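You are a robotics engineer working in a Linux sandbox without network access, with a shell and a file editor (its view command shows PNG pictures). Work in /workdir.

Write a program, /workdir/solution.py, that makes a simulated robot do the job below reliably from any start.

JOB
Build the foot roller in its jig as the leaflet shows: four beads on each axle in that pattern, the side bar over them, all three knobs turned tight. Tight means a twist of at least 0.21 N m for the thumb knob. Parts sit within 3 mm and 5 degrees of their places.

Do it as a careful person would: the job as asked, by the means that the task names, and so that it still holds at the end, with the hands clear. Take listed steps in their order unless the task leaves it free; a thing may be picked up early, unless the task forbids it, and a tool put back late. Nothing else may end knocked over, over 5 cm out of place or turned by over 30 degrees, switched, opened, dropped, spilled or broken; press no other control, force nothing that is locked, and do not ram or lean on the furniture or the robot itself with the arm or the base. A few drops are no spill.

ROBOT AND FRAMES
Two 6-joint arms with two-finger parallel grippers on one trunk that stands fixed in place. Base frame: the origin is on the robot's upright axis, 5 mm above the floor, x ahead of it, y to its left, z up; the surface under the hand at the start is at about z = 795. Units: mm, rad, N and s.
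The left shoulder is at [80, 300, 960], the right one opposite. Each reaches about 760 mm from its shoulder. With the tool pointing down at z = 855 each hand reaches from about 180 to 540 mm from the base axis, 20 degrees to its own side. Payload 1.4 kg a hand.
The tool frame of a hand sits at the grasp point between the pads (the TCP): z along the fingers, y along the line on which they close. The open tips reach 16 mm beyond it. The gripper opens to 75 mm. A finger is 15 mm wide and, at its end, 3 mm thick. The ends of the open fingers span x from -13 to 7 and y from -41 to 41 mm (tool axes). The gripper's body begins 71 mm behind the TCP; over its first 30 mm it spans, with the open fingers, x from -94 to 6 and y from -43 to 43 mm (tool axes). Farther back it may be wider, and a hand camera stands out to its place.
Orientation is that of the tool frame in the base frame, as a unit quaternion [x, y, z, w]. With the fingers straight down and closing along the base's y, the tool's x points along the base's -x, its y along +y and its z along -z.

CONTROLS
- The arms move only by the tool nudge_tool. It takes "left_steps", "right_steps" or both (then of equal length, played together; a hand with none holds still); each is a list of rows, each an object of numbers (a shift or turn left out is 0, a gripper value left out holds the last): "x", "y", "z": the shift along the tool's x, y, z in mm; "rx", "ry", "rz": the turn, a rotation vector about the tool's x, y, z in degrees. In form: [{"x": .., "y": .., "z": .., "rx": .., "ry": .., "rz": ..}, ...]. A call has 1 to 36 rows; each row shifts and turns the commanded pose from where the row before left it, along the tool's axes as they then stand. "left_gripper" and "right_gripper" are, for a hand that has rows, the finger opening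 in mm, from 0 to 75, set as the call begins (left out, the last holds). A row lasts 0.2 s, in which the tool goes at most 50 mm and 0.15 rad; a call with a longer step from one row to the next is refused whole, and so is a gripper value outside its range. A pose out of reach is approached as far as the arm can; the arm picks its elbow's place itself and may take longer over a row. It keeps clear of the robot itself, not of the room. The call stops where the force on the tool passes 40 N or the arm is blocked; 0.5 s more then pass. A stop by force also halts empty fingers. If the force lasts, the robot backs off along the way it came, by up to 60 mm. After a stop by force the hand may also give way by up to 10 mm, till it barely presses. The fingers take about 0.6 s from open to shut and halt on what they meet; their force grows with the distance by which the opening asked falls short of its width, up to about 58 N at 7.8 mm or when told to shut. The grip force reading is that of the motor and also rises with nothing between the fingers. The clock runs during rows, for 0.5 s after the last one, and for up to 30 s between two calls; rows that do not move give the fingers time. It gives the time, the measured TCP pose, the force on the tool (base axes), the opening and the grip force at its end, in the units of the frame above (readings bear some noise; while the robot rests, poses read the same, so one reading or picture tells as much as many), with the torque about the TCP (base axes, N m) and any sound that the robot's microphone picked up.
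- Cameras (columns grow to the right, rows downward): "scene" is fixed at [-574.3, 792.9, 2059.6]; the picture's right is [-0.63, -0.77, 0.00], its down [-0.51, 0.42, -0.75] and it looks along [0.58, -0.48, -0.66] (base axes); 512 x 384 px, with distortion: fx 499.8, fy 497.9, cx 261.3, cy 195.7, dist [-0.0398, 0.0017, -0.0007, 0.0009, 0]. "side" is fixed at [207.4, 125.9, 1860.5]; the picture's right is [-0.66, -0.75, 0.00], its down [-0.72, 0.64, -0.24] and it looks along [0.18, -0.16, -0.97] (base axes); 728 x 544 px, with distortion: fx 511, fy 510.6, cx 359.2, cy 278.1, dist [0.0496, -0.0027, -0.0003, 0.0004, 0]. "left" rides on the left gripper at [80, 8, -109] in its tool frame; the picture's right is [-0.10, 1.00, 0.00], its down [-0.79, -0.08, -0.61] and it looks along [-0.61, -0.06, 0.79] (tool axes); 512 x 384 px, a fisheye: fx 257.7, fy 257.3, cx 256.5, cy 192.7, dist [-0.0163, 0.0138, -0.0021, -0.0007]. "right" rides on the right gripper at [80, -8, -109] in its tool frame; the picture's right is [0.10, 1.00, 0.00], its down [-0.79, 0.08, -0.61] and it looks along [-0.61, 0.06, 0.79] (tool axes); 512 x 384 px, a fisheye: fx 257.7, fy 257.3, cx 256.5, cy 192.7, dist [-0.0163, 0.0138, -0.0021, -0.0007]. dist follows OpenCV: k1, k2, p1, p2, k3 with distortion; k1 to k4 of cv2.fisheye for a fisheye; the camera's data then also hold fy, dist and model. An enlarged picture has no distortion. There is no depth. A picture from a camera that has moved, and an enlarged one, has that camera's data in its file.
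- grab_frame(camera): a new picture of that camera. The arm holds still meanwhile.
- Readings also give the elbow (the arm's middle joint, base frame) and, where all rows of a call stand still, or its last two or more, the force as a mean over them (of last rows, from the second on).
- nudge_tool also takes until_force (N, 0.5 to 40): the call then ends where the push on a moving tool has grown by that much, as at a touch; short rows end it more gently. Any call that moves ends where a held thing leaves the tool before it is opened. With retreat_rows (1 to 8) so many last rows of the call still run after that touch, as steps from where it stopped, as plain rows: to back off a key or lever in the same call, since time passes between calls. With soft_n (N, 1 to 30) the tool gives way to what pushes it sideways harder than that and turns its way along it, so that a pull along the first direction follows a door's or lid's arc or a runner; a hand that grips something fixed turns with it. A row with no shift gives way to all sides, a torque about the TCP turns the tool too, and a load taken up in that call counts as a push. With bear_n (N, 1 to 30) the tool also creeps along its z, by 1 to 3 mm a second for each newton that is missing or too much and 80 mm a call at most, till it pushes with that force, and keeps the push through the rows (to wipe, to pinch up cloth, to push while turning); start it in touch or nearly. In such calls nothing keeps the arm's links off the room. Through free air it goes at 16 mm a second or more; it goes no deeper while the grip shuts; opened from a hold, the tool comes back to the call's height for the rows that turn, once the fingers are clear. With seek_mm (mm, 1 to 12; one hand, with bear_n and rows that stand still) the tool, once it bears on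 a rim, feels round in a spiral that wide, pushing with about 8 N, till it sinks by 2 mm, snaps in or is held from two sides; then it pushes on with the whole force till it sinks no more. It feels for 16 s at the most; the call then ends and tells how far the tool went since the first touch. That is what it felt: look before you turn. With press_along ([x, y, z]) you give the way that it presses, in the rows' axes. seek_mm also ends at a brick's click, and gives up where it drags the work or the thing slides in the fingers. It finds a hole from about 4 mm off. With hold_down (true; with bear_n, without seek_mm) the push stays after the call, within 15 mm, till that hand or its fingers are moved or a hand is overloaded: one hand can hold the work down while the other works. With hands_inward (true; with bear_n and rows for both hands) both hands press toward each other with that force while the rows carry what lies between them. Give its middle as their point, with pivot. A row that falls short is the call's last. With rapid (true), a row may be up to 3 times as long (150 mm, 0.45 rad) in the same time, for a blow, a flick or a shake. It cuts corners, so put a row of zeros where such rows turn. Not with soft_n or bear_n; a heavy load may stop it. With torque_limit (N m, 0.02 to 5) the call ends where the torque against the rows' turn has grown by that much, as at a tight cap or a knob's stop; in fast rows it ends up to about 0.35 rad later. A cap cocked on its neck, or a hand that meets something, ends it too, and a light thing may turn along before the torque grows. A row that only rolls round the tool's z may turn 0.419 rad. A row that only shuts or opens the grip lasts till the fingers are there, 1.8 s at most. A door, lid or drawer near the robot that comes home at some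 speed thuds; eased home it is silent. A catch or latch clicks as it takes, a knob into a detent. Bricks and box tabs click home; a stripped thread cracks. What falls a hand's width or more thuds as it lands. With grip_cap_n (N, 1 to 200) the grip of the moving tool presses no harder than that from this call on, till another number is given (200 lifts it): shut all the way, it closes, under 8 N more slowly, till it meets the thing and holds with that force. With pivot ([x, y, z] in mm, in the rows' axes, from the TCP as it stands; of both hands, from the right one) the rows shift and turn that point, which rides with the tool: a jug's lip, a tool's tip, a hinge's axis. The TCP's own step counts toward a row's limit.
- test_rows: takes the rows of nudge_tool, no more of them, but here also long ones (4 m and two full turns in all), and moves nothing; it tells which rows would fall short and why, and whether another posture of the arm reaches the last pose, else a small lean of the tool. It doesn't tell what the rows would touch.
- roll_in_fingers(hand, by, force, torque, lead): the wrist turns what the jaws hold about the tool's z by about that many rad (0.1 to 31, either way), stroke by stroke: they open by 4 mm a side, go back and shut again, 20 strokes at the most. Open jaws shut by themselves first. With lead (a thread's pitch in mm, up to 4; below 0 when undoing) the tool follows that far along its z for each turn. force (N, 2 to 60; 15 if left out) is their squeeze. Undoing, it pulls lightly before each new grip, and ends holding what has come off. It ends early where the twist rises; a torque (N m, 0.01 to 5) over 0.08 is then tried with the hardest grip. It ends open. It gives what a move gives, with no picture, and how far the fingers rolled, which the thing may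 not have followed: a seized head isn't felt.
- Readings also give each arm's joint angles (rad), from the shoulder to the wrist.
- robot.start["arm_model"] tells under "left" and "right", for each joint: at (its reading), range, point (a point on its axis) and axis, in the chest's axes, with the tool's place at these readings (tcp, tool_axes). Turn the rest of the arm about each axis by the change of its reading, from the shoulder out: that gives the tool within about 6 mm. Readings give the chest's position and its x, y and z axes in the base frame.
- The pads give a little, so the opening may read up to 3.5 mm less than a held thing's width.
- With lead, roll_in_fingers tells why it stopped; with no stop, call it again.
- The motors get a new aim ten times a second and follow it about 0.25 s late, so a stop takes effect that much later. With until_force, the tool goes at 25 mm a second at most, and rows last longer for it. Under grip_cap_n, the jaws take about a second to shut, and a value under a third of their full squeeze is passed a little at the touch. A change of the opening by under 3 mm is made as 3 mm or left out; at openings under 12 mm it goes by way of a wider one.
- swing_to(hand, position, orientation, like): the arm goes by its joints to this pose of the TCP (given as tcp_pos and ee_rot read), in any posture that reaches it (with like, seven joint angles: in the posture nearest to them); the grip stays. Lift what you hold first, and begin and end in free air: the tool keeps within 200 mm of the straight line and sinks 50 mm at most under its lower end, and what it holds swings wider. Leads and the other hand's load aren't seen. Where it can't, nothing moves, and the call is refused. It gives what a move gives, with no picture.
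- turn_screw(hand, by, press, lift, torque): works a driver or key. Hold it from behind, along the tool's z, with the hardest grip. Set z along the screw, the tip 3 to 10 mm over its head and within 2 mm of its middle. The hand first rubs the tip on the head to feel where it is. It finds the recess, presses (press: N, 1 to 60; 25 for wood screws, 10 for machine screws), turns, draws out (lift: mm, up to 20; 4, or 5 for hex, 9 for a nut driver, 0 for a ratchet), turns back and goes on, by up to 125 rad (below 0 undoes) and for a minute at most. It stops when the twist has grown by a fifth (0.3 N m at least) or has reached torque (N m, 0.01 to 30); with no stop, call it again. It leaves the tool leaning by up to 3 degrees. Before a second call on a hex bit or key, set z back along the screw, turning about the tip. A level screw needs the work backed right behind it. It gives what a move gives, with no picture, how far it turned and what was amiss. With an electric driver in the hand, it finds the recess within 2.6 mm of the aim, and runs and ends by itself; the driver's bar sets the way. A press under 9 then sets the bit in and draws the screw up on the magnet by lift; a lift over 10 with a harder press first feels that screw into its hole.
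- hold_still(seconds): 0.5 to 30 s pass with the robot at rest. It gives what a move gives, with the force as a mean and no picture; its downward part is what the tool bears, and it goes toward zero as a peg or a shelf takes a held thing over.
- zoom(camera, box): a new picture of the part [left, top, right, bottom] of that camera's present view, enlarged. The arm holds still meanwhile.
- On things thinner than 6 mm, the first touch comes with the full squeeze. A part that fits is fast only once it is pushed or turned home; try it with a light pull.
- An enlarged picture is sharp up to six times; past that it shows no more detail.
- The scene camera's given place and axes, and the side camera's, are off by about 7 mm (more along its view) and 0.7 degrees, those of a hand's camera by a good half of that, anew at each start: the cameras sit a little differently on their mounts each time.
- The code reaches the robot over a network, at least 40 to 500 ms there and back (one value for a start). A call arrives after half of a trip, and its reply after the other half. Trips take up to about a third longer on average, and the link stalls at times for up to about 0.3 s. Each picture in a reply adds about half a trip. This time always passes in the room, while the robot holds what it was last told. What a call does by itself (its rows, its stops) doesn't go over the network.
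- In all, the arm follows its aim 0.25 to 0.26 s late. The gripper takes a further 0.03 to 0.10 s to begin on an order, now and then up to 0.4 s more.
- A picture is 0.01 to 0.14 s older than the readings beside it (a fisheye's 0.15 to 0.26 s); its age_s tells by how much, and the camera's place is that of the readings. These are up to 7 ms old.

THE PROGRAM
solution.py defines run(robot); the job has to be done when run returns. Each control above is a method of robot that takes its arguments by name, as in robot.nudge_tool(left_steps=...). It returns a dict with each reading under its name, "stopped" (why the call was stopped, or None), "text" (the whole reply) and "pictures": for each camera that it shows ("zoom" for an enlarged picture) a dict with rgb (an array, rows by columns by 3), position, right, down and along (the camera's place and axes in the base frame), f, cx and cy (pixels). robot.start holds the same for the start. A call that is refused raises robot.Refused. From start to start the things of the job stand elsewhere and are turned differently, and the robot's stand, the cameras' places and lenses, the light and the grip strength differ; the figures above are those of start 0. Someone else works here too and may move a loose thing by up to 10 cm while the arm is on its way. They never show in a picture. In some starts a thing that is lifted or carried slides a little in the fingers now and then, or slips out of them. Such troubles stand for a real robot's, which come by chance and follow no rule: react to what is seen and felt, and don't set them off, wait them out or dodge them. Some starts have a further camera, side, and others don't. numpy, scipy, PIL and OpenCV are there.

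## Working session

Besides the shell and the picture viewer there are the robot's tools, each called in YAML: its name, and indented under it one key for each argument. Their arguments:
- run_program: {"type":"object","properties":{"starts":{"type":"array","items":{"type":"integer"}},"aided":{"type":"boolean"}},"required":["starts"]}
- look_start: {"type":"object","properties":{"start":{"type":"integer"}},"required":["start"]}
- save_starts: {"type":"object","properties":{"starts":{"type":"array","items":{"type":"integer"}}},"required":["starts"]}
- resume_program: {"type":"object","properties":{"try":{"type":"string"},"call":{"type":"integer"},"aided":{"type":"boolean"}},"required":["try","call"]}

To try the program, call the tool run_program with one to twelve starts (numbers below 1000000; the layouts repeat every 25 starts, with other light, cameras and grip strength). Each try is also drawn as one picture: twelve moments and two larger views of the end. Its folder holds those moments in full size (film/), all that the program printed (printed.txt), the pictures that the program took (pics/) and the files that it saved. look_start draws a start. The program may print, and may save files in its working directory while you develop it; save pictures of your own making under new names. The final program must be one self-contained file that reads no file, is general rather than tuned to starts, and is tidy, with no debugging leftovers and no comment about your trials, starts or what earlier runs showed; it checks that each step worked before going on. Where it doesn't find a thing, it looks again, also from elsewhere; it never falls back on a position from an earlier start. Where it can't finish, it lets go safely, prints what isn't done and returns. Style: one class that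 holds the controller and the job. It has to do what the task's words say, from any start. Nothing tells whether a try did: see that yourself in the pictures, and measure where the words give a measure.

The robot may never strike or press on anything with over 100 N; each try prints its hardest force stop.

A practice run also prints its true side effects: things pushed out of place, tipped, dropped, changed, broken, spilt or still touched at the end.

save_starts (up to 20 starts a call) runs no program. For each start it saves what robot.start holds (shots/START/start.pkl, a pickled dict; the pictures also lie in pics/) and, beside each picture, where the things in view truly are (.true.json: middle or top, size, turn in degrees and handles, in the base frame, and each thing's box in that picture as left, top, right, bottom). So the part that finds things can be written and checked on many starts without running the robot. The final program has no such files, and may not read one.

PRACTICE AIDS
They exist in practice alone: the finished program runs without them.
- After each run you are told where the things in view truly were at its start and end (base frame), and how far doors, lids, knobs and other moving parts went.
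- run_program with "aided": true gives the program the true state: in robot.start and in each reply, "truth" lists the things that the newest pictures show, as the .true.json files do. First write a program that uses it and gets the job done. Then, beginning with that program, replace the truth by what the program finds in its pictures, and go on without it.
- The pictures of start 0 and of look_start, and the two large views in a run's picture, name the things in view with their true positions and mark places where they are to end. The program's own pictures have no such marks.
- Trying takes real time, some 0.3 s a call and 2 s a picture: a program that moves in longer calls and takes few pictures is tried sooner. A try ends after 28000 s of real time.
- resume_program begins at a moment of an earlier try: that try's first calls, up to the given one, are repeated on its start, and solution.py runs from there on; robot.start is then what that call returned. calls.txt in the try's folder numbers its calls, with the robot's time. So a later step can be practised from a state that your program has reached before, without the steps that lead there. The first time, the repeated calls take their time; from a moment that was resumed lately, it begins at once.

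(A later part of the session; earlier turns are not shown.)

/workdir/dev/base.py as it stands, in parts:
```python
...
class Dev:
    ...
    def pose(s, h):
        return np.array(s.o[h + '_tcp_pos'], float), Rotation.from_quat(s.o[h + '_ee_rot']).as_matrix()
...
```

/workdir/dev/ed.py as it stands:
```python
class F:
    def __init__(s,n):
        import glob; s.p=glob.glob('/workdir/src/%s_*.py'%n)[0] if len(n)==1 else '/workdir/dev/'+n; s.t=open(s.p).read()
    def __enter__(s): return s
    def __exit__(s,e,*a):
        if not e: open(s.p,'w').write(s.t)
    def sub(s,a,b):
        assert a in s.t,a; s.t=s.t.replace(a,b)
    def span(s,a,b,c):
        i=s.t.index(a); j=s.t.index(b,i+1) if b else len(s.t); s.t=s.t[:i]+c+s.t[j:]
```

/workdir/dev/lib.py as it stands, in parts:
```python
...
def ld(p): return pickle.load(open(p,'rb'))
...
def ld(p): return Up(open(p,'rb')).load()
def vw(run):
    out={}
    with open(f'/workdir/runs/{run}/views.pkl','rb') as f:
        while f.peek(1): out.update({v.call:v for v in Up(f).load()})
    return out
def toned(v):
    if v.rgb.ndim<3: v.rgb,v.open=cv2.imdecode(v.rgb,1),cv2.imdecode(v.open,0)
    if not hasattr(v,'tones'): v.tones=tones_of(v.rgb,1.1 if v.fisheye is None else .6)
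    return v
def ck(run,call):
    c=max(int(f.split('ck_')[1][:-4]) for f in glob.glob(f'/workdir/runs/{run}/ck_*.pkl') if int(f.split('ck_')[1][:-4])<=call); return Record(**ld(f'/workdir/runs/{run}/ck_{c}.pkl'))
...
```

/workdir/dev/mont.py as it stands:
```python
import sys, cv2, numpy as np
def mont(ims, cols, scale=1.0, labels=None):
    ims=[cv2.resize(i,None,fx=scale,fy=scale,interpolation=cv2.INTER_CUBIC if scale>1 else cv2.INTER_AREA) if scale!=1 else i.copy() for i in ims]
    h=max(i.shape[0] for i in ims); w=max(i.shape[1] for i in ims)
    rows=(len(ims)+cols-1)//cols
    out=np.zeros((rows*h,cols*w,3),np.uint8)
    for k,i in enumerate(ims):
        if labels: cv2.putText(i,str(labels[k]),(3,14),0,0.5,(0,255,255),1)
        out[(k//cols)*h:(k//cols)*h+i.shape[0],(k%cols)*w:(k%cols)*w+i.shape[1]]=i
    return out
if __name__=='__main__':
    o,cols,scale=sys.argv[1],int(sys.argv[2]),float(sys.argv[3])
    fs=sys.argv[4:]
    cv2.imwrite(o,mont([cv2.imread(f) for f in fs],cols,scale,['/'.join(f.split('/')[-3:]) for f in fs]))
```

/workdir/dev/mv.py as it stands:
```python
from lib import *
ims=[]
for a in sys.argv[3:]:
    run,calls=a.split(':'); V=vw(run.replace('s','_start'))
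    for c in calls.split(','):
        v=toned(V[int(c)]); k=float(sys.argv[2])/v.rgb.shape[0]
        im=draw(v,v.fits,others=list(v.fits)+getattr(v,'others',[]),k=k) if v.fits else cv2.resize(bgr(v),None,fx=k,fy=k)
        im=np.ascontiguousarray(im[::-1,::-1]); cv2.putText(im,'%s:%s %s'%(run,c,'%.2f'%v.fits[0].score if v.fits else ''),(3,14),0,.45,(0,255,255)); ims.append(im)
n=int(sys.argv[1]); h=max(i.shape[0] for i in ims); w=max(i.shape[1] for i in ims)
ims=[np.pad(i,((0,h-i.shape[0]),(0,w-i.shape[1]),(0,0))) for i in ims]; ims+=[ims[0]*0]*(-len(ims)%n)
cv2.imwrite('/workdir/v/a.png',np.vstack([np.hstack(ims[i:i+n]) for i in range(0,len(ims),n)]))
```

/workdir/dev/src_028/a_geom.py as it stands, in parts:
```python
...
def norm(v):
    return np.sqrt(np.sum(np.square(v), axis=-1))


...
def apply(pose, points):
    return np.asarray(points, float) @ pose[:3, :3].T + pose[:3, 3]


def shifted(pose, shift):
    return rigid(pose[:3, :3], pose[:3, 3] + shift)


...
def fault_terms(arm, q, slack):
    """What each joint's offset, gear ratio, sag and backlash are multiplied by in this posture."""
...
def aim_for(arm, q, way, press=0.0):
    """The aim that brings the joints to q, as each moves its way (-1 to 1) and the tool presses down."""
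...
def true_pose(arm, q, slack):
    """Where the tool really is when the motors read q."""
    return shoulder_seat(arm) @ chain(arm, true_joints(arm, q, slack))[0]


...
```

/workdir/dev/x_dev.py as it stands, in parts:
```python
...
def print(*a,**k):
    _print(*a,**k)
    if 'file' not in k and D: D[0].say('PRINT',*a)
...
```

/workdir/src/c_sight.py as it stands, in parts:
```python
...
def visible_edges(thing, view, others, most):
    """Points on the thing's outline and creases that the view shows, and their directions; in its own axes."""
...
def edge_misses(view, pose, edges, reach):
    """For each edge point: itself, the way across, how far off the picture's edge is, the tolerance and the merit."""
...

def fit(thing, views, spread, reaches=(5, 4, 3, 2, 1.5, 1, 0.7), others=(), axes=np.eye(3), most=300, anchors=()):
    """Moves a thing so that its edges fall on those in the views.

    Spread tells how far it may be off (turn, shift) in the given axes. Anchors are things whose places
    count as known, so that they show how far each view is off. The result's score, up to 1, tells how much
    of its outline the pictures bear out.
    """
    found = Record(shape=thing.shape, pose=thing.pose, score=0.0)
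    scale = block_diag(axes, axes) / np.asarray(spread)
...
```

```bash
cd /workdir && cat src/d_find.py
```

```text
# ---------------------------------------------------------------- finding things

CELL = 2.0
GROUND = np.stack(np.meshgrid(np.arange(160, 800, CELL), np.arange(-640, 640, CELL), 0, indexing="ij"), -1)[:, :, 0]


def plan_view(view, height, image):
    """An image of a view spread out over the ground at a height, and how far each cell of it can be trusted."""
    coarse = cv2.resize(GROUND + np.multiply.outer(height, EZ), None, fx=0.25, fy=0.25)
    sight = view.pose[:3, 3] - coarse
    trust = np.maximum(unit(sight)[..., 2] - 0.4, 1e-4) ** 1.5 * 400 / norm(sight)
    fine = cv2.resize(np.dstack([project(view, coarse), trust]).astype(np.float32), None, fx=4, fy=4)
    return sample(image, fine[..., :2]), fine[..., 2] * sample(view.open, fine[..., :2])


def plan(views, height):
    """The tones of a level plane, blended from all views; NaN where none shows it."""
    tones, trust = map(np.array, zip(*(plan_view(view, height, view.tones) for view in views)))
    return np.einsum("nijk,nij->ijk", tones, trust) / np.where(trust.any(axis=0), trust.sum(axis=0), np.nan)[..., None]


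def dark_spots(views, height, radius):
    """How much darker than its surroundings a disc at that height is, over the ground."""
    total, weight = 0, 0.1
    disc = cv2.getStructuringElement(cv2.MORPH_ELLIPSE, (int(3 * radius / CELL) | 1,) * 2)
    for view in views:
        tones, trust = plan_view(view, height, view.tones)
        trust = cv2.erode(trust, np.ones((int(radius) | 1,) * 2))
        light = cv2.GaussianBlur(tones[..., 0], (0, 0), 0.3 * radius / CELL)
        total += trust * np.sqrt(np.clip(cv2.morphologyEx(light, cv2.MORPH_BLACKHAT, disc), 0, 0.5))
        weight += trust
    return cv2.GaussianBlur(total / weight, (0, 0), 0.3 * radius / CELL)


def peaks(chart, count, apart):
    """The cells of the highest local maxima."""
    cells = np.argwhere((chart == ndimage.maximum_filter(chart, int(2 * apart / CELL))) & (chart > 0.05))
    return [tuple(cell) for cell in cells[np.argsort(-chart[tuple(cells.T)])[:count]]]


def best_views(views, point, count):
    """Near and steep views that show a point from different sides."""
    showing = [view for view in views if sample(view.open, project(view, point + 8 * np.eye(3))).all()]
    sights = np.reshape([view.pose[:3, 3] - point for view in showing], (-1, 3))
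    costs, chosen = norm(sights) ** 2 / np.maximum(sights[:, 2], 20), []
    for _ in showing[:count]:
        best = costs.argmin()
        chosen.append(showing[best])
        costs *= 1 + np.exp(-(norm(unit(sights) - unit(sights[best])) / 0.4) ** 2)
        costs[best] = np.inf
    return chosen


def leanings(angles, count):
    """Turns that tip the vertical by each angle toward so many sides."""
    sides = [rot(EZ * 2 * np.pi * i / count)[:, 0] for i in range(count)]
    return [rot(side * angle * DEG) for angle in angles for side in (sides if angle % 180 else sides[:1])]


def tones_within(thing, views):
    ring = apply(thing.pose, [0.27 * thing.shape.width * turn[:, 2] + 4 * EZ for turn in leanings([90], 12)])
    tones = [np.median(sample(view.tones, project(view, ring)), axis=0) for view in views]
    return np.median(tones or [np.zeros(3)], axis=0)


def bead_kind(thing, views):
    _, redness, yellowness = tones_within(thing, views)
    return KNOBBLY if redness - yellowness > 0.8 else SMOOTH if redness > yellowness else GROOVED


def distinct(things):
    """The best of things that share a place."""
    kept = []
    for thing in sorted(things, key=lambda t: -t.score):
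        if all(thing_distance(other, thing.pose[:3, 3]) > 6 for other in kept):
            kept.append(thing)
    return kept


def lying_at(shape, foot, tilts, count):
    """Poses in which a small part, tipped by each of the angles, rests on a point."""
    return [rigid(turn, foot - np.min(shape.skin @ turn[2]) * EZ) for turn in leanings(tilts, count)]


def find_bead(views, starts, others=()):
    near = best_views(views, starts[0][:3, 3], 6)
    bead = best_fit(GROOVED, starts, near[:4], [0.3] * 3 + [5] * 3, others=others)
    return best_fit(bead_kind(bead, near), [bead.pose], near, [0.3] * 3 + [4] * 3, (3, 2, 1.5, 1), others=others)


def find_knob(views, starts, others=()):
    near = best_views(views, starts[0][:3, 3], 6)
    knobs = [best_fit(KNOB, [start], near, [0.5] * 3 + [6] * 3, others=others) for start in starts]
    return max(knobs, key=lambda knob: knob.score * (1 if knob.pose[2, 2] > 0.95 else 0.95))


def searched_ground(views, frame):
    """The cells on and round the board that enough views show."""
    shown = np.sum([plan_view(view, 20, view.open)[0] for view in views], axis=0) > 2
    return shown & (on_board(frame, GROUND + 230 * frame.pose[:3, 1]) > -270)


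def floor_at(frame, points):
    return BOARD * (on_board(frame, points) > -6)


def find_small_parts(views, frame):
    """Beads by their dark bores and knobs by their dark heads."""
    searched, heights, finds = searched_ground(views, frame), np.array([25, 30, 35]), []
    bores = np.array([dark_spots(views, height, 6.6) for height in heights])
    for cell in peaks(bores.max(axis=0) * searched, 30, 12):
        bore = GROUND[cell] + heights[bores[(..., *cell)].argmax()] * EZ
        finds.append(find_bead(views, [rigid(turn, bore - 12 * turn[:, 2]) for turn in leanings([0, 23], 6)]))
    for cell in peaks(np.maximum(dark_spots(views, 12, 14), dark_spots(views, 23, 14)) * searched, 14, 12):
        foot = GROUND[cell] + floor_at(frame, GROUND[cell]) * EZ
        finds.append(find_knob(views, lying_at(KNOB, foot, [0, 65, 100, 180], 6)))
    return finds


def find_strays(views, frame, known, shape):
    """Beads or knobs in any attitude, wherever the known things leave room or on top of them."""
    finder, tilts = (find_knob, [0, 30, 65, 100, 140, 180]) if shape is KNOB else (find_bead, [0, 35, 75, 105])
    searched, finds = searched_ground(views, frame), []
    for i, j in product(range(0, GROUND.shape[0], 32), range(0, GROUND.shape[1], 32)):
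        tile = np.s_[i:i + 32:2, j:j + 32:2]
        feet = GROUND[tile][searched[tile]]
        feet[:, 2] = floor_at(frame, feet)
        for lift in (8, 8, 8, np.inf):
            feet[np.min([thing_distance(thing, feet + 12 * EZ) for thing in known], axis=0) < 7, 2] += lift
        feet = feet[feet[:, 2] < np.inf]
        if len(feet) > 10:
            middle = feet.mean(axis=0)
            starts = comb(shape, lying_at(shape, middle, tilts, 7), feet - middle, best_views(views, middle + 20 * EZ, 5))
            if starts:
                finds.append(finder(views, starts, known))
    return finds


def rod_chart(views):
    """How much each cell of the ground looks like the foot of an upright axle."""
    total, weight = 0, 2
    for view in views:
        pixels = np.mgrid[:view.rgb.shape[1], :view.rgb.shape[0]].T
        up = unit(project(view, apply(view.pose, sight_lines(view, pixels)) + 0.01 * EZ) - pixels)
        along, across = (norm(sample(view.tones, pixels + way) - sample(view.tones, pixels - way)) ** 2
                         for way in (up, up[..., ::-1] * [1, -1]))
        upright = np.float32(np.maximum(across - 3 * along, 0) / (across + 0.004))
        edges, trust = zip(*(plan_view(view, height, upright) for height in range(40, 125, 12)))
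        sight = (GROUND - view.pose[:3, 3]) * [1, 1, 0]
        trust = (np.min(trust, axis=0) > 0) * (abs(norm(sight) - 280) < 200)
        aside = 6 * unit(np.cross(EZ, sight))
        sides = [sample(np.mean(edges, axis=0), (GROUND - GROUND[0, 0] + way)[..., 1::-1] / CELL) for way in (aside, -aside)]
        total += trust * np.minimum(*sides)
        weight += trust
    return total / weight


def slab_places(views, marks, count):
    """Likely poses of a wooden slab, by its outline against the mat and by three marks in a row on it."""
    warmth = np.nan_to_num(plan(views, BOARD + 19)[..., 1:].sum(axis=2), nan=0.3)
    marks = cv2.dilate(marks, np.ones((3, 3)))
    patch = GROUND[:109, :109] - GROUND[54, 54]
    turns = [rot(EZ * yaw * DEG) for yaw in range(0, 180, 3)]
    charts = []
    for turn in turns:
        depth = thing_distance(Record(shape=BAR, pose=rigid(turn)), patch)
        inside, outside = depth < 0, (depth > 0) & (depth < 12)
        row = [np.roll(marks, np.round(x * turn[:2, 0] / CELL).astype(int), (0, 1)) for x in AXLES]
        charts.append(0.3 * cv2.filter2D(warmth, -1, inside / inside.sum() - outside / outside.sum())
                      + (np.min(row, axis=0) + np.mean(row, axis=0)) / 2 - cv2.filter2D(marks, -1, inside / inside.sum()))
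    best = np.argmax(charts, axis=0)
    return [rigid(turns[best[cell]], GROUND[cell]) for cell in peaks(np.max(charts, axis=0), count, 20)]


def find_frame(views):
    places = [place @ SPINS[18 * (place[0, 1] > 0)] for place in slab_places(views, rod_chart(views), 8)]
    frames = [best_fit(FRAME, [shifted(place, (BOARD + 16) * EZ)], best_views(views, place[:3, 3] + 80 * EZ, 8),
                       [0.01, 0.01, 0.1, 8, 8, 2]) for place in places]
    return max(frames, key=lambda frame: frame.score, default=None)


def find_bars(views):
    holes = np.maximum(dark_spots(views, BOARD + 16, 3.5), dark_spots(views, BOARD + 24, 3.5))
    starts = [rigid(shift=(x, 0, BOARD + z)) for x in (-7, 0, 7) for z in (8, 17)]
    return [best_fit(BAR, [place @ start for start in starts], best_views(views, place[:3, 3], 6),
                     [0.1] * 3 + [6] * 3, most=150) for place in slab_places(views, holes, 4)]


def levelled(thing):
    """The thing set exactly upright if it nearly is."""
    axis = thing.pose[:3, 2]
    if axis[2] > np.cos(7 * DEG):
        thing.pose = stepped(thing.pose, np.r_[np.cross(axis, EZ), 0, 0, 0])
    return thing


def plausible(thing, views, frame):
    """Whether a find rests on something, apart from the frame, and has a part's colour."""
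    lowest = apply(thing.pose, thing.shape.skin)[:, 2].min()
    near = best_views(views, thing.pose[:3, 3], 6)
    return (-7 < lowest < 38 and thing_distance(frame, thing.pose[:3, 3]) > 5
            and len(near) > 1 and tones_within(thing, near)[1] > -0.1)


def find_clutter(spots, frame, things):
    """Points on and under whatever else stands on the table."""
    spots = spots[(spots[:, 2] > 18) & (spots[:, 2] < 125) & (on_board(frame, spots) < 0) & (spots[:, 0] > 250)]
    spots = spots[np.min([thing_distance(thing, spots) for thing in things + [frame]], axis=0) > 10]
    spots = spots[np.sum(norm(spots[:, None] - spots) < 25, axis=1) >= 3]
    return np.vstack([spots * [1, 1, part] for part in (1, 0.75, 0.5, 0.25)])
```

```bash
cd /workdir && grep -B38 "doesn't go on" runs/029_start26/log.txt | cut -c1-150; echo; grep -B34 "doesn't go on" runs/029_start29/log.txt | cut -c1-150
```

```text
[231 404]   fit@230 see_load 0.49 [0.0 -0.1 -0.0 | 3.1 -2.0 -0.8] [ -1.4  -3.  126.6] [-0.3 -0.6  0.4 -2.7  0.8  1. ]
[235 408]   settle True 4 [-0.9 1.0 2.2 | -0.5 0.6 0.5]
[237 408]   fit@236 see_load 0.49 [0.1 0.4 -0.0 | -3.1 1.8 0.0] [  2.6   3.3 123.6] [-0.3 -0.6  0.5  0.5 -1.   1. ]
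[238 410]   settle True 1 [-0.8 0.4 5.0 | -0.8 0.4 1.4]
[240 410]   fit@239 see_load 0.51 [0.2 0.0 -0.1 | 1.0 -0.6 -0.1] [ -0.   -0.3 124.3] [-0.3 -0.6  0.5 -0.3  0.1  0.9]
[240 410]   settle True 0 [-0.6 0.4 4.9 | 0.2 -0.2 1.3]
[241 414]   sink 5.6 [-4.8, -2.6, 1.8]
[243 414]   fit@242 see_load 0.48 [-0.0 -0.1 -0.0 | 0.3 -0.1 0.4] [  0.4  -0.8 119.1] [-0.2 -0.6  0.4 -0.7  0.1  0.5]
[252 425]   stir 9 [0.7 -0.3 -4.5 | -1.1 1.3 -0.4]
[254 425]   fit@253 see_load 0.46 [-0.3 0.0 0.0 | -1.0 0.5 0.2] [  2.2   1.1 118.9] [-0.2 -0.5  0.4  0.3 -0.7  0.4]
[257 428]   fit@256 see_load 0.49 [-0.3 -0.3 -0.0 | 2.6 -2.2 2.4] [ -1.8  -2.6 131.2] [-0.3 -0.5  0.5 -2.6  1.1 -1.7]
[259 431]   settle True 2 [-0.2 0.5 3.2 | -0.2 0.6 -1.0]
[261 431]   fit@260 see_load 0.52 [0.4 0.3 -0.1 | -1.7 1.7 -2.3] [  3.7   1.  119.7] [-0.  -0.7  0.3 -0.8 -0.4  0.4]
[264 435]   settle True 3 [-0.5 0.0 3.1 | -0.2 0.1 -1.3]
[266 435]   fit@265 see_load 0.48 [0.1 0.1 -0.0 | 0.1 -0.5 -0.3] [  1.   -0.7 121.3] [-0.2 -0.6  0.4 -0.9  0.3  0.6]
[266 435]   settle True 0 [-0.4 0.2 3.1 | -0.1 -0.3 -1.7]
[267 439]   sink 2.9 [-1.9, -1.9, 3.0]
[269 439]   fit@268 see_load 0.51 [-0.4 -0.4 -0.1 | -1.4 1.1 0.8] [  2.6   1.1 119.2] [-0.1 -0.5  0.4  0.5 -1.1 -0.1]
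[278 450]   stir 9 [0.7 0.3 -2.2 | -0.3 -0.0 0.0]
[280 450]   fit@279 see_load 0.49 [0.1 0.2 -0.0 | 0.1 -0.3 -0.3] [  2.3   1.2 119. ] [-0.  -0.5  0.4  0.4 -0.7  0.2]
[283 452]   fit@282 see_load 0.54 [0.1 -0.1 -0.0 | 0.5 -0.8 -0.8] [ -0.7  -0.2 127.9] [ 0.  -0.6  0.5  0.   0.2  1. ]
[286 456]   settle True 3 [-0.3 0.3 -0.3 | 0.2 0.2 1.4]
[288 456]   fit@287 see_load 0.53 [0.1 0.0 -0.0 | 0.6 0.2 -0.0] [ -0.9  -0.1 124.4] [ 0.  -0.6  0.4 -0.7 -0.3  1.2]
[288 456]   settle True 0 [-0.2 0.3 -0.3 | 0.8 0.4 1.4]
[289 460]   sink 6.0 [-3.1, -2.4, 1.9]
[291 460]   fit@290 see_load 0.48 [0.1 0.2 -0.0 | 0.2 -0.1 0.6] [ -0.5  -0.3 119. ] [-0.  -0.5  0.4 -0.8  0.2  0.3]
[300 470]   stir 9 [0.2 -0.5 0.6 | -0.3 1.4 0.0]
[302 470]   fit@301 see_load 0.50 [-0.3 -0.5 -0.0 | -1.2 0.5 0.4] [  1.5   1.2 119.4] [ 0.1 -0.4  0.3  0.4 -0.6 -0. ]
[305 473]   fit@304 see_load 0.56 [0.0 -0.0 0.0 | 2.9 -1.4 -0.9] [ -0.3  -3.1 129.5] [-0.  -0.5  0.3 -2.5  0.7  0.9]
[307 476]   settle True 2 [-1.2 -0.2 3.9 | -0.3 -0.8 1.1]
[309 476]   fit@308 see_load 0.50 [0.1 0.5 -0.0 | -3.4 1.5 0.2] [  1.    3.8 124.3] [ 0.1 -0.6  0.3  0.9 -0.8  0.7]
[313 481]   settle True 4 [-0.6 0.4 2.5 | -0.5 0.8 0.5]
[315 481]   fit@314 see_load 0.51 [0.1 -0.0 -0.1 | 1.3 -0.3 -0.2] [  0.7  -0.9 123.4] [-0.1 -0.4  0.4 -0.5 -0.6  0.9]
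[315 481]   settle True 0 [-0.5 0.4 2.4 | 0.8 0.5 0.4]
[316 485]   sink 5.0 [-3.1, -1.4, 2.9]
[318 485]   fit@317 see_load 0.48 [-0.1 -0.1 -0.1 | 0.3 -0.8 0.6] [  0.6  -0.9 119. ] [ 0.1 -0.5  0.3 -0.8  0.2  0.3]
[327 496]   stir 9 [0.6 -0.5 -2.0 | -0.9 0.6 0.1]
[329 496]   fit@328 see_load 0.48 [-0.0 -0.0 0.0 | -1.2 0.9 -0.3] [  2.2   1.2 118.8] [ 0.2 -0.4  0.4  0.5 -0.7  0.6]
[330 499] PRINT Looking again, as the grooved bead doesn't go on its axle.

[1036 2050]   fit@1035 see_load 0.52 [-0.3 0.5 -0.0 | 1.5 0.4 -0.8] [ 61.2  -1.7 143. ] [-0.6  0.3  0.6 -0.7 -0.9  1.3]
[1038 2054]   settle True 2 [0.3 0.4 1.4 | -0.0 -0.3 -0.7]
[1040 2054]   fit@1039 see_load 0.50 [0.4 -1.6 -0.1 | 4.7 0.4 -2.1] [ 60.6  -4.8 142.6] [-1.3  0.6  1.5 -0.7 -1.   1.3]
[1041 2056]   settle True 1 [-0.1 0.2 2.5 | -0.1 -0.3 0.0]
[1043 2056]   fit@1042 see_load 0.47 [-0.2 0.2 -0.0 | 0.1 0.3 -0.2] [ 60.   -0.  145.3] [ 1.2  0.7  0.8 -0.8 -1.1  1.4]
[1043 2056]   settle True 0 [-0.3 0.4 2.5 | -0.0 -0.0 -0.2]
[1044 2061]   sink 3.3 [-3.0, 2.4, 1.8]
[1046 2061]   fit@1045 see_load 0.52 [-0.0 -0.3 -0.0 | 1.4 -0.2 1.1] [ 59.7  -2.4 143.2] [ 0.2  1.  -0.5 -0.7 -1.   1.3]
[1049 2064]   fit@1048 see_load 0.47 [-0.1 0.4 0.0 | -1.3 -0.2 -1.1] [ 59.5   1.1 149.6] [ 1.3  1.1  0.7 -0.8 -1.1  1.4]
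[1052 2069]   settle True 3 [-0.1 -0.3 0.8 | -0.2 -0.1 0.8]
[1054 2069]   fit@1053 see_load 0.51 [0.3 -1.7 -0.1 | 5.8 0.4 -0.6] [ 61.3  -6.9 145.7] [-1.6  1.   0.4 -0.7 -1.   1.3]
[1055 2072]   settle True 1 [0.4 0.2 0.6 | 0.2 -0.1 -1.0]
[1057 2072]   fit@1056 see_load 0.53 [-0.1 -0.0 -0.0 | 1.9 0.2 -1.6] [ 60.6  -3.6 142.9] [-0.4  1.1  0.8 -0.7 -1.   1.3]
[1058 2075]   settle True 1 [0.8 0.5 -0.6 | 0.1 -0.3 -1.6]
[1060 2075]   fit@1059 see_load 0.54 [-0.1 -0.2 -0.0 | -0.0 0.2 -0.9] [ 60.   -1.7 143.1] [ 0.9  1.1  1.4 -0.7 -1.   1.3]
[1061 2077]   settle True 1 [0.4 -0.0 -0.6 | 0.2 -0.3 0.6]
[1062 2080]   sink 4.8 [-2.5, 1.8, 1.6]
[1064 2080]   fit@1063 see_load 0.57 [0.2 0.1 -0.0 | 0.0 -0.2 1.7] [ 59.3  -2.6 143. ] [ 0.7  1.2 -0.3 -0.7 -1.   1.3]
[1067 2084]   fit@1066 see_load 0.49 [-0.3 0.5 0.0 | -0.7 0.0 -0.9] [ 60.8   1.9 147. ] [ 1.   1.2  0.8 -0.7 -0.9  1.3]
[1068 2086]   settle True 1 [-0.6 0.8 0.8 | -0.3 0.3 0.5]
[1070 2086]   fit@1069 see_load 0.48 [0.1 -0.2 -0.0 | 0.2 0.0 0.8] [ 60.1   1.5 146.8] [ 1.   1.2 -0.1 -0.7 -1.   1.3]
[1070 2086]   settle True 0 [-0.5 0.6 0.7 | -0.1 0.3 1.3]
[1071 2091]   sink 4.0 [-3.6, 3.1, 1.9]
[1073 2091]   fit@1072 see_load 0.53 [0.1 0.2 -0.0 | -0.4 -0.2 0.4] [ 59.7   1.3 143.3] [ 0.8  1.3 -0.4 -0.7 -1.   1.3]
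[1076 2094]   fit@1075 see_load 0.48 [-0.2 0.1 -0.0 | 0.4 0.7 -1.3] [ 60.7  -0.3 146.8] [ 0.9  0.7  0.8 -0.7 -1.   1.3]
[1077 2096]   settle True 1 [-0.3 0.4 -0.4 | 0.1 -0.2 0.6]
[1079 2096]   fit@1078 see_load 0.50 [0.5 -1.8 -0.1 | 5.2 0.1 -1.5] [ 60.6  -5.4 144.6] [-1.5  0.8  1.4 -0.7 -1.1  1.3]
[1080 2099]   settle True 1 [0.4 0.5 -1.0 | -0.5 0.6 -1.4]
[1082 2099]   fit@1081 see_load 0.54 [0.2 -0.4 -0.1 | 1.1 -0.1 -0.4] [ 60.4  -0.6 143.7] [ 0.8  1.3  0.6 -0.7 -1.1  1.3]
[1085 2104]   settle True 3 [-0.2 -0.8 -1.4 | 0.1 -0.1 0.2]
[1087 2104]   fit@1086 see_load 0.53 [0.1 0.5 0.0 | -1.1 0.3 0.2] [ 60.1   1.2 146. ] [ 1.3  0.9  0.6 -0.7 -1.1  1.3]
[1088 2107]   settle True 1 [-0.7 -0.6 0.0 | -0.3 0.3 0.6]
[1089 2110]   sink 3.9 [-3.7, 3.9, 1.7]
[1091 2110]   fit@1090 see_load 0.57 [-0.3 0.2 -0.0 | 0.6 0.0 1.1] [ 60.3  -0.7 143.2] [ 0.6  0.9 -0.4 -0.6 -1.   1.2]
[1092 2113] PRINT Looking again, as the thumb knob doesn't go on its axle.
```

```bash
cd /workdir/dev && export OMP_NUM_THREADS=1; cat > t48.py <<'E'
from lib import *
run=sys.argv[1]; k=int(sys.argv[2]); c0,c1=map(int,sys.argv[3].split('-'))
arms,data,moves=ld(f'/workdir/runs/{run}/data.pkl'); M={c:m for c,t,m in moves}; a=arms[k]; a.load=None
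L={int(l[1:].split()[0]):l for l in open(f'/workdir/runs/{run}/log.txt') if 'see_load' in l}
print('backlash',a.faults[3]*1000,'load',fault_terms(a,M[min(c for c in M if c>=c0)][k][1],a.slack)[2])
for c in range(c0,c1+1):
    if c in M:
        aim,q,b,F,T,g=M[c][k]
        print(c,(q/DEG).round().astype(int),'cmd',((aim-aim_for(a,b,0))*1000).round().astype(int),'dq',((q-b)*1000).round().astype(int),true_pose(a,q,np.zeros(6))[:3,3].round(1))
    if c in L: print('      ',L[c].split('see_load')[1].rstrip())
E
grep " way " ../runs/029_start26/log.txt | head -5; python3 t48.py 029_start26 1 226-243; python3 t48.py 029_start26 1 303-316;  grep " way " ../runs/029_start29/log.txt | tail -3; python3 t48.py 029_start29 0 1034-1061
```

```text
[81 169]  way lean 51 head -9 low 28 sweep 0 merit -6.5 eye [ 284. -226.  149.]
[117 232]  way lean 50 head 41 low 28 sweep 0 merit -2.9 eye [263. 103. 144.]
[159 304]  way lean 47 head -49 low 28 sweep 0 merit -2.3 eye [ 238. -168.  244.]
[202 376]  way lean 30 head 61 low 38 sweep 0 merit -3.1 eye [242. 143. 140.]
[470 787]  way lean 30 head 60 low 38 sweep 0 merit -3.1 eye [242. 144. 139.]
backlash [ 1.22 -0.33  0.57  1.08  2.51  1.33] load [ 0.   10.58  5.33  0.52  0.17  0.  ]
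226 [ 30  40  60  60 -15 -26] cmd [ 11  55 -28  31 -16 -33] dq [  6  17 -33  34  -8 -19] [464.9 -22.7 149.2]
        0.48 [-0.1 -0.2 -0.0 | -0.2 0.3 0.3] [  1.4   1.4 118.9] [-0.2 -0.6  0.5  0.5 -1.1  0.2]
229 [ 29  40  59  61 -16 -26] cmd [-12 -37 -26  20  -1  19] dq [ -5  -1 -31  27  -2   8] [466.8 -24.5 157.5]
        0.49 [0.0 -0.1 -0.0 | 3.1 -2.0 -0.8] [ -1.4  -3.  126.6] [-0.3 -0.6  0.4 -2.7  0.8  1. ]
232 [ 30  41  59  62 -15 -26] cmd [ 14  27  -5  16  -4 -24] dq [  9  10   0  14   2 -12] [462.  -22.8 151.7]
233 [ 30  41  58  62 -16 -29] cmd [  1 -28  -5   3 -24 -63] dq [ -1   1  -4   0  -9 -51] [464.3 -22.7 152.6]
234 [ 30  41  58  63 -16 -28] cmd [  1 -25  -5   3  -4  33] dq [  0  -4 -16   9   0  23] [464.8 -21.8 158.9]
235 [ 30  41  58  63 -16 -27] cmd [ 1 30 -5 13 -3 15] dq [ 2  8  0  5  2 10] [463.1 -21.7 154.5]
        0.49 [0.1 0.4 -0.0 | -3.1 1.8 0.0] [  2.6   3.3 123.6] [-0.3 -0.6  0.5  0.5 -1.   1. ]
238 [ 29  41  57  63 -17 -31] cmd [-16   6  -5   3 -30 -75] dq [ -9   0  -2   3 -19 -59] [466.4 -24.4 155.4]
        0.51 [0.2 0.0 -0.1 | 1.0 -0.6 -0.1] [ -0.   -0.3 124.3] [-0.3 -0.6  0.5 -0.3  0.1  0.9]
241 [ 30  42  57  64 -17 -31] cmd [ 0 58 -1 -1 -1  0] dq [ 3 16 -9  7  2 -2] [466.4 -23.5 149.7]
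        0.48 [-0.0 -0.1 -0.0 | 0.3 -0.1 0.4] [  0.4  -0.8 119.1] [-0.2 -0.6  0.4 -0.7  0.1  0.5]
backlash [ 1.22 -0.33  0.57  1.08  2.51  1.33] load [ 0.   10.56  5.33  0.53  0.18  0.  ]
303 [ 29  40  58  61 -16 -26] cmd [-14 -32 -34  29 -21  12] dq [ -7  -5 -31  26  -9   7] [467.  -23.5 160. ]
        0.56 [0.0 -0.0 0.0 | 2.9 -1.4 -0.9] [ -0.3  -3.1 129.5] [-0.  -0.5  0.3 -2.5  0.7  0.9]
306 [ 30  40  59  62 -16 -27] cmd [ 12  32  -5  19  -4 -24] dq [  8   7   0  18   3 -14] [461.7 -22.6 155.1]
307 [ 30  40  59  63 -16 -30] cmd [  1   6  -5   3 -23 -69] dq [ -1   0   0   2 -10 -56] [463.1 -23.1 154.9]
        0.50 [0.1 0.5 -0.0 | -3.4 1.5 0.2] [  1.    3.8 124.3] [ 0.1 -0.6  0.3  0.9 -0.8  0.7]
310 [ 30  41  58  62 -16 -28] cmd [-14  24  -5 -27  -4  32] dq [ -5   6  -1 -14   2  24] [466.7 -23.4 153.2]
311 [ 29  41  58  62 -16 -28] cmd [-8  6 -5 -4 -2  3] dq [-1 -1 -2  2  0  0] [466.8 -23.7 154. ]
312 [ 29  41  58  62 -16 -28] cmd [-7  4 -5 -1 -2  3] dq [-1  0 -1  1  0  0] [467.1 -23.9 154.2]
313 [ 29  41  58  62 -16 -28] cmd [-7  5 -5  0 -2  3] dq [0 0 0 0 0 0] [467.2 -24.  154.2]
        0.51 [0.1 -0.0 -0.1 | 1.3 -0.3 -0.2] [  0.7  -0.9 123.4] [-0.1 -0.4  0.4 -0.5 -0.6  0.9]
316 [ 30  41  58  62 -16 -28] cmd [ 0 58 -1 -1 -1  0] dq [ 4 13 -6  5  2  0] [466.4 -22.8 149.1]
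[863 1714]  way lean 37 head 33 low 0 sweep 70 merit -4.1 eye [277. 194. 297.]
[1018 2034]  way lean 41 head 4 low 0 sweep 70 merit -8.7 eye [ 498. -270.  209.]
[1220 2406]  way lean 42 head -6 low 0 sweep 70 merit -9.0 eye [ 308. -235.  293.]
backlash [2.15 0.93 0.19 0.61 1.51 1.01] load [ 0.   11.09  5.49  0.77  0.27  0.  ]
1034 [-39  44  48  57 -28 -35] cmd [ -1  35  -5  22  -4 -38] dq [  2  18  -2  12   0 -26] [509.    6.6 175.6]
        0.52 [-0.3 0.5 -0.0 | 1.5 0.4 -0.8] [ 61.2  -1.7 143. ] [-0.6  0.3  0.6 -0.7 -0.9  1.3]
1037 [-40  43  48  57 -29 -35] cmd [-18   7  -5   3 -47 -18] dq [-12   0  -1   1 -31  -6] [508.    5.5 177.5]
1038 [-40  43  48  57 -29 -35] cmd [-1  6 -5  3 18 -3] dq [ 2  0  0 -1 10  1] [508.    5.  177.2]
        0.50 [0.4 -1.6 -0.1 | 4.7 0.4 -2.1] [ 60.6  -4.8 142.6] [-1.3  0.6  1.5 -0.7 -1.   1.3]
1041 [-40  43  48  57 -30 -36] cmd [  0   5  -4   1 -27 -26] dq [  0   1  -2   2 -14 -18] [508.9   5.9 178. ]
        0.47 [-0.2 0.2 -0.0 | 0.1 0.3 -0.2] [ 60.   -0.  145.3] [ 1.2  0.7  0.8 -0.8 -1.1  1.4]
1044 [-40  44  48  57 -30 -36] cmd [ 0 55  0 -1 -1  0] dq [ 1  7 -1 -5  0  1] [510.3   5.7 174.9]
        0.52 [-0.0 -0.3 -0.0 | 1.4 -0.2 1.1] [ 59.7  -2.4 143.2] [ 0.2  1.  -0.5 -0.7 -1.   1.3]
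1047 [-39  42  50  55 -28 -34] cmd [  3 -61  49 -40  33  56] dq [  2 -35  32 -23  19  42] [508.1   6.3 183.1]
        0.47 [-0.1 0.4 0.0 | -1.3 -0.2 -1.1] [ 59.5   1.1 149.6] [ 1.3  1.1  0.7 -0.8 -1.1  1.4]
1050 [-39  43  51  55 -30 -37] cmd [  1  34   4  -5 -40 -66] dq [  0  12   9  -5 -26 -56] [510.2   7.4 175.7]
1051 [-39  42  51  54 -30 -36] cmd [  0 -28   4 -18  -4  20] dq [  1 -14   7 -16   0  13] [511.9   7.3 181.9]
1052 [-39  42  51  54 -29 -34] cmd [ 1 28  4 -5 24 47] dq [-1  1  4 -2 14 38] [510.4   6.7 179.6]
        0.51 [0.3 -1.7 -0.1 | 5.8 0.4 -0.6] [ 61.3  -6.9 145.7] [-1.6  1.   0.4 -0.7 -1.   1.3]
1055 [-39  42  51  54 -29 -34] cmd [ 1 27  4 -5  3 13] dq [ 0  8 -2  1  0  4] [510.7   6.8 175.7]
        0.53 [-0.1 -0.0 -0.0 | 1.9 0.2 -1.6] [ 60.6  -3.6 142.9] [-0.4  1.1  0.8 -0.7 -1.   1.3]
1058 [-39  42  51  54 -29 -33] cmd [  1 -30   1  -4  19  28] dq [ 0 -2 -1  0  9 21] [510.1   6.4 176.9]
        0.54 [-0.1 -0.2 -0.0 | -0.0 0.2 -0.9] [ 60.   -1.7 143.1] [ 0.9  1.1  1.4 -0.7 -1.   1.3]
1061 [-39  42  51  54 -29 -33] cmd [  1 -29  -1  -3   3   3] dq [-1 -7  0  0 -1  0] [509.8   6.1 180.5]
```

```bash
cd /workdir/dev && export OMP_NUM_THREADS=1; cat > t50.py <<'E'
import re,glob,sys,numpy as np
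np.set_printoptions(precision=1,suppress=True,linewidth=200)
N={}; 
for d in sorted(sum((glob.glob('/workdir/runs/%s_*'%b) for b in sys.argv[1:]),[])):
    L=open(d+'/log.txt').read().split('\n'); out=[]
    pos=lambda l:np.array(re.findall(r'\[([^\]]*)\]',l)[2].split(),float)
    for i,l in enumerate(L):
        if 'STEP' in l: step=int(l.split()[4]); bias=False
        if 'BIAS' in l: bias=True
        if ('  sink' in l or '  stir' in l) and 'see_load' in L[i+1]:
            p=pos(L[i+1]); p[0]-=60*round(p[0]/60)
            j=max(k for k in range(i) if 'see_load' in L[k]); z0=pos(L[j])[2]
            kind='bar' if step==12 else 'knob' if step>12 else 'stud' if z0>135 else 'shoulder'
            gate={'bar':133,'knob':140.5,'stud':138,'shoulder':114}[kind]; ok=p[2]<gate
            key=(kind,'stir' if 'stir' in l else 'biased' if bias else 'sink'); N.setdefault(key,[0,0])[int(ok)]+=1
            if not ok or 'stir' in l: out.append('%d%s%s%s'%(step,kind[:2],{'stir':'~','biased':'B','sink':''}[key[1]],'ok' if ok else '(%.1f,%.1f,%.0f)'%tuple(p)))
            bias=False
    if out: print(d[-11:],' '.join(out))
for k in sorted(N): print(k,'fail/ok',N[k])
E
python3 t50.py 027 028 029; python3 mv.py 4 300 029s29:1048,1049,1053,1054 029s26:290,291,301,302
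```

```text
028_start35 11sh(0.0,-0.8,117) 11sh(-1.9,-2.8,119) 11sh(-1.2,-1.8,118)
028_start36 0sh(0.2,-0.7,117) 1st(-5.8,4.1,143) 8sh(-0.1,-0.1,117) 8sh(0.3,-0.8,117) 8sh(-1.4,-0.5,118)
028_start38 2st(-10.1,-6.6,144)
028_start39 3sh(-0.1,2.2,120) 3sh(-0.3,-0.7,117) 3sh(-0.5,0.8,120) 4sh(2.6,1.4,119)
028_start40 2sh(-0.6,-0.2,117) 5sh(-0.5,-0.3,117) 10sh(0.2,-0.5,117) 11sh(-0.4,-0.5,116)
028_start41 0sh(0.7,-0.4,117) 0sh(0.1,-0.6,117) 0sh(-0.4,-0.9,117) 2sh(0.5,0.6,120) 2sh(-2.9,-2.5,119) 2sh(-1.2,-0.9,117) 9sh(-1.3,-0.4,117) 9sh(-1.8,-2.0,118) 9sh(-2.1,-2.4,118) 9sh(-1.4,-2.3,118) 9sh(-1.8,-1.4,118) 9sh(-2.2,-3.1,119) 9sh(0.7,1.5,119) 9sh(-0.9,-1.1,117) 12ba(-0.2,-1.4,137) 12ba(0.7,-0.4,138) 12ba(1.2,0.8,138) 12ba(-0.7,-2.2,137) 12ba(0.4,-1.4,138) 12ba(3.0,-0.6,138) 12ba(-1.4,-1.0,137)
028_start42 4sh(0.3,-0.5,117) 4sh(0.1,-1.3,117) 9sh(-0.9,-1.6,118) 9sh(-0.7,-0.2,117) 9sh(-1.4,-0.1,118) 15kn(0.2,-1.0,141)
028_start44 3sh(0.1,-0.7,117) 5st(0.4,-0.4,139) 11sh(5.7,4.5,119) 11sh(4.1,0.9,120) 11sh(2.7,0.7,120) 11sh(2.7,0.6,120) 11sh(-0.5,-1.5,120) 11sh(1.0,-0.5,120) 11sh(2.0,1.0,118) 12ba(0.0,-0.2,137) 12ba(0.0,0.1,137) 12ba(1.5,-0.6,138)
028_start46 6sh(1.0,-0.6,117) 12ba(0.6,-1.7,137)
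029_start26 0shB(0.2,-0.5,117) 0sh~ok 3sh(1.0,1.7,119) 3sh~(1.4,1.4,119) 3sh(0.4,-0.8,119) 3sh~(2.2,1.1,119) 3sh(2.6,1.1,119) 3sh~(2.3,1.2,119) 3sh(-0.5,-0.3,119) 3sh~(1.5,1.2,119) 3sh(0.6,-0.9,119) 3sh~(2.2,1.2,119) 3sh(-0.4,-0.5,119) 3sh~(1.5,1.4,119) 4shB(1.2,-1.1,117) 4sh~ok 10shB(0.7,-0.7,117) 10sh~ok
029_start27 4shB(0.4,-1.5,118) 4sh~ok 5sh(-1.2,-0.9,118) 5sh~ok 6shB(0.9,-1.6,118) 6sh~ok 8shB(3.6,-0.8,119) 8sh~ok 10shB(3.0,-0.3,119) 10sh~ok 11sh(-0.4,-0.1,117) 11sh~ok
029_start28 4shB(-0.4,-1.1,117) 4sh~ok
029_start29 0shB(0.8,-1.3,118) 0sh~ok 4shB(-1.5,-4.2,120) 4sh~(-0.8,-3.1,119) 5sh(3.3,1.7,119) 5sh~ok 6shB(1.2,3.4,119) 6sh~ok 8shB(-0.4,0.3,117) 8sh~ok 10shB(0.6,-1.2,118) 10sh~ok 15kn(0.1,-0.0,143) 15kn(-0.3,-2.4,143) 15kn(-0.7,-2.6,143) 15kn(-0.3,1.3,143) 15kn(0.3,-0.7,143)
029_start30 0shB(0.3,-2.6,119) 0sh~ok 2shB(-0.7,0.3,117) 2sh~ok 4shB(1.8,-2.8,120) 4sh~ok 6shB(-0.4,-1.9,118) 6sh~ok 8shB(2.3,0.6,118) 8sh~ok 9sh(-0.6,-0.8,117) 9sh~ok
029_start31 0shB(0.7,-3.6,119) 0sh~ok 2shB(-3.9,-1.0,119) 2sh~ok 4shB(-0.4,-3.4,119) 4sh~ok 6shB(-1.9,-0.7,119) 6sh~ok 10shB(1.2,-1.6,118) 10sh~ok 12baB(1.6,-3.7,139) 12ba~(2.1,-2.6,140)
029_start32 0shB(0.7,-0.7,117) 0sh~ok 2shB(-1.7,0.1,118) 2sh~ok 3sh(-0.6,0.1,117) 3sh~ok 8shB(0.1,-1.5,118) 8sh~ok 10shB(0.4,-0.5,117) 10sh~ok
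029_start33 2shB(-3.6,0.7,119) 2sh~ok 6shB(0.4,-1.0,117) 6sh~ok 8shB(-3.3,-0.9,119) 8sh~ok
029_start34 0shB(0.3,-1.3,117) 0sh~ok 2shB(0.4,-3.1,119) 2sh~(0.4,-2.9,119) 6shB(-0.8,-1.6,118) 6sh~ok 8shB(-1.9,0.2,118) 8sh~ok 12baB(0.2,-1.7,138) 12ba~ok
029_start37 4shB(-1.0,-4.1,119) 4sh~ok 6shB(3.8,0.7,119) 6sh~(3.4,-0.1,119) 8st(0.0,0.4,139) 8st~ok 8shB(-0.4,0.3,117) 8sh~ok 9sh(0.5,0.1,117) 9sh~ok 10shB(2.0,0.8,119) 10sh~ok 12baB(0.4,-1.8,135) 12ba~ok 15kn(0.9,-4.8,142) 15kn(-0.8,0.1,143)
029_start47 6shB(-1.4,-0.6,118) 6sh~ok 7sh(2.3,2.3,120) 7sh~ok 8shB(-0.5,-1.3,117) 8sh~ok 10shB(3.1,2.0,120) 10sh~ok 12baB(2.6,-0.5,139) 12ba~ok
029_start48 0shB(-0.3,-1.8,118) 0sh~ok 2shB(0.8,0.1,117) 2sh~ok 6shB(0.9,-2.4,119) 6sh~ok 7sh(-1.0,0.0,117) 7sh~ok 8shB(3.6,-0.1,120) 8sh~ok 10shB(0.9,-2.6,118) 10sh~ok
('bar', 'biased') fail/ok [4, 4]
('bar', 'sink') fail/ok [11, 13]
('bar', 'stir') fail/ok [1, 3]
('knob', 'sink') fail/ok [8, 59]
('shoulder', 'biased') fail/ok [46, 23]
('shoulder', 'sink') fail/ok [57, 206]
('shoulder', 'stir') fail/ok [9, 51]
('stud', 'sink') fail/ok [4, 282]
('stud', 'stir') fail/ok [0, 1]
```

View /workdir/v/a.png

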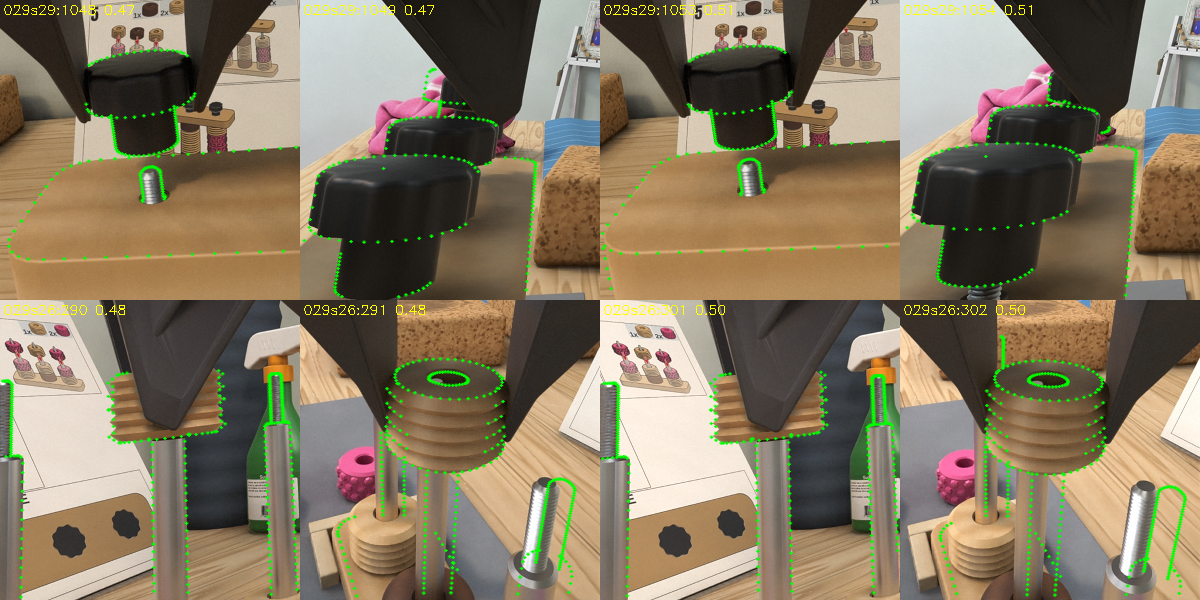

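```bash
cd /workdir/dev && export OMP_NUM_THREADS=1; python3 - <<'E'
from ed import F
with F('c') as f:
    f.sub('''def fit(thing, views''','''def side_slip(view, things):
    """How far a view's pose has to go sideways for the known things to fall on its edges."""
    shifts = np.outer(np.arange(-8, 8.1, 0.5), view.pose[:3, 0])
    support = np.full(len(shifts), 30.0)
    for thing in things:
        edges = visible_edges(thing, view, things, 400 if thing.shape is FRAME else 100)
        for i, shift in enumerate(shifts if len(edges[0]) > 4 else []):
            *_, misses, widths, merits = edge_misses(view, shifted(thing.pose, -shift), edges, 1.5)
            support[i] += np.sum(merits / (1 + (misses / widths) ** 2))
    return shifts[np.argmax(support * (1 - (norm(shifts) / 25) ** 2))]


def fit(thing, views''')
E
cat > t51.py <<'E'
from lib import *
import time
for d in sorted(sum((glob.glob('/workdir/runs/%s*'%b) for b in sys.argv[1:]),[])):
    run=os.path.basename(d); out=[]; S=[]; t0=time.time(); fr=ck(run,9999).frame
    for c,v in vw(run).items():
        if ('enter' in v.tag) and len(v.fits)>1:
            toned(v); s=side_slip(v,[fr]+v.others)@v.pose[:3,0]
            C=v.fits[1].pose@inv(fr.pose); p=v.start[:3,3]; o=-(apply(C,p)-p)@v.pose[:3,0]; S.append((s,o))
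            if abs(s-o)>1.3: out.append('%d%s:%.1f/%.1f'%(c,v.hand[0],s,o))
            v.tones=v.rgb=v.open=None
    S=np.array(S); print(run,len(S),'max %.1f rms %.2f %.0fs'%(abs(S[:,0]).max(),np.std(S[:,0]-S[:,1]),time.time()-t0),len(out),' '.join(out[:14]),flush=True)
E
python3 t51.py 029 > o1.txt & python3 t51.py 028 > o2.txt; wait; cat o1.txt o2.txt
```

```text
029_start26 190 max 5.5 rms 1.61 14s 28 210r:-4.0/-0.8 213r:-3.5/-1.0 217r:-5.0/0.6 228r:-5.0/0.9 237r:-5.0/0.8 240r:-3.5/-0.3 243r:-3.5/-0.7 254r:-5.5/0.5 261r:-3.5/-0.6 266r:-4.5/-0.9 269r:-5.0/0.9 280r:-5.0/0.6 283r:-3.5/-0.0 288r:-3.5/-0.5
029_start27 134 max 2.0 rms 0.34 11s 2 906r:-1.5/-2.8 1455r:0.5/-0.9
029_start28 42 max 1.5 rms 0.20 2s 0 
029_start29 186 max 2.0 rms 0.28 14s 0 
029_start30 108 max 2.0 rms 0.31 7s 0 
029_start31 142 max 3.0 rms 0.76 11s 13 130l:1.5/0.2 234l:1.5/0.2 351l:1.5/0.2 453l:1.5/-0.0 458l:1.5/0.2 985r:-1.5/0.2 990r:-2.0/0.1 1004r:-1.5/0.3 1007r:-1.5/0.2 1014r:-2.0/0.4 1021r:-2.0/0.2 1024r:-2.0/0.3 1232r:-3.0/-1.6
029_start32 136 max 2.0 rms 0.37 10s 2 1279r:-2.0/-0.5 1282r:-2.0/-0.5
029_start33 94 max 2.0 rms 0.23 6s 0 
029_start34 136 max 2.5 rms 0.39 10s 1 927r:-2.5/0.2
029_start37 168 max 2.5 rms 0.42 13s 1 796r:-2.0/0.4
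029_start47 134 max 4.5 rms 0.53 10s 3 799l:-1.0/0.4 808l:-4.5/0.3 824l:-2.0/0.4
029_start48 108 max 1.5 rms 0.25 7s 0 
028_start35 140 max 2.0 rms 0.29 12s 0 
028_start36 142 max 1.5 rms 0.31 11s 0 
028_start38 126 max 3.0 rms 0.37 11s 2 531l:-1.5/0.7 539l:-2.0/0.3
028_start39 140 max 4.0 rms 0.47 11s 5 750r:-0.5/0.9 753r:-0.5/1.3 810l:-2.0/-0.4 814l:-2.0/-0.5 1107l:0.0/-1.5
028_start40 138 max 1.5 rms 0.41 11s 0 
028_start41 234 max 3.5 rms 0.49 22s 11 84l:2.0/0.5 89l:2.0/0.5 92l:2.0/0.5 96l:1.5/0.0 99l:2.0/0.4 106l:2.0/0.1 255l:1.0/-0.4 258l:1.0/-0.3 1125r:3.0/1.5 1128r:3.0/1.3 1131r:3.5/1.5
028_start42 152 max 2.5 rms 0.39 13s 2 565r:-1.0/0.3 974r:1.5/0.1
028_start43 120 max 2.0 rms 0.32 9s 0 
028_start44 180 max 2.5 rms 0.50 16s 6 486l:-0.5/1.6 604r:2.5/0.4 746r:2.0/0.5 785l:2.0/0.7 807l:2.0/0.6 812l:2.0/0.7
028_start45 126 max 2.5 rms 0.37 10s 1 611r:-2.5/0.0
028_start46 130 max 4.0 rms 0.42 10s 1 693r:-4.0/-0.9
028_start49 124 max 1.5 rms 0.29 9s 0 
```

```bash
cd /workdir/dev && export OMP_NUM_THREADS=1; python3 mv.py 4 400 029s47:808 028s46:693 029s34:927 028s45:611 029s31:990 028s41:99 028s44:486 028s41:1131
```

```text
(no output)
```

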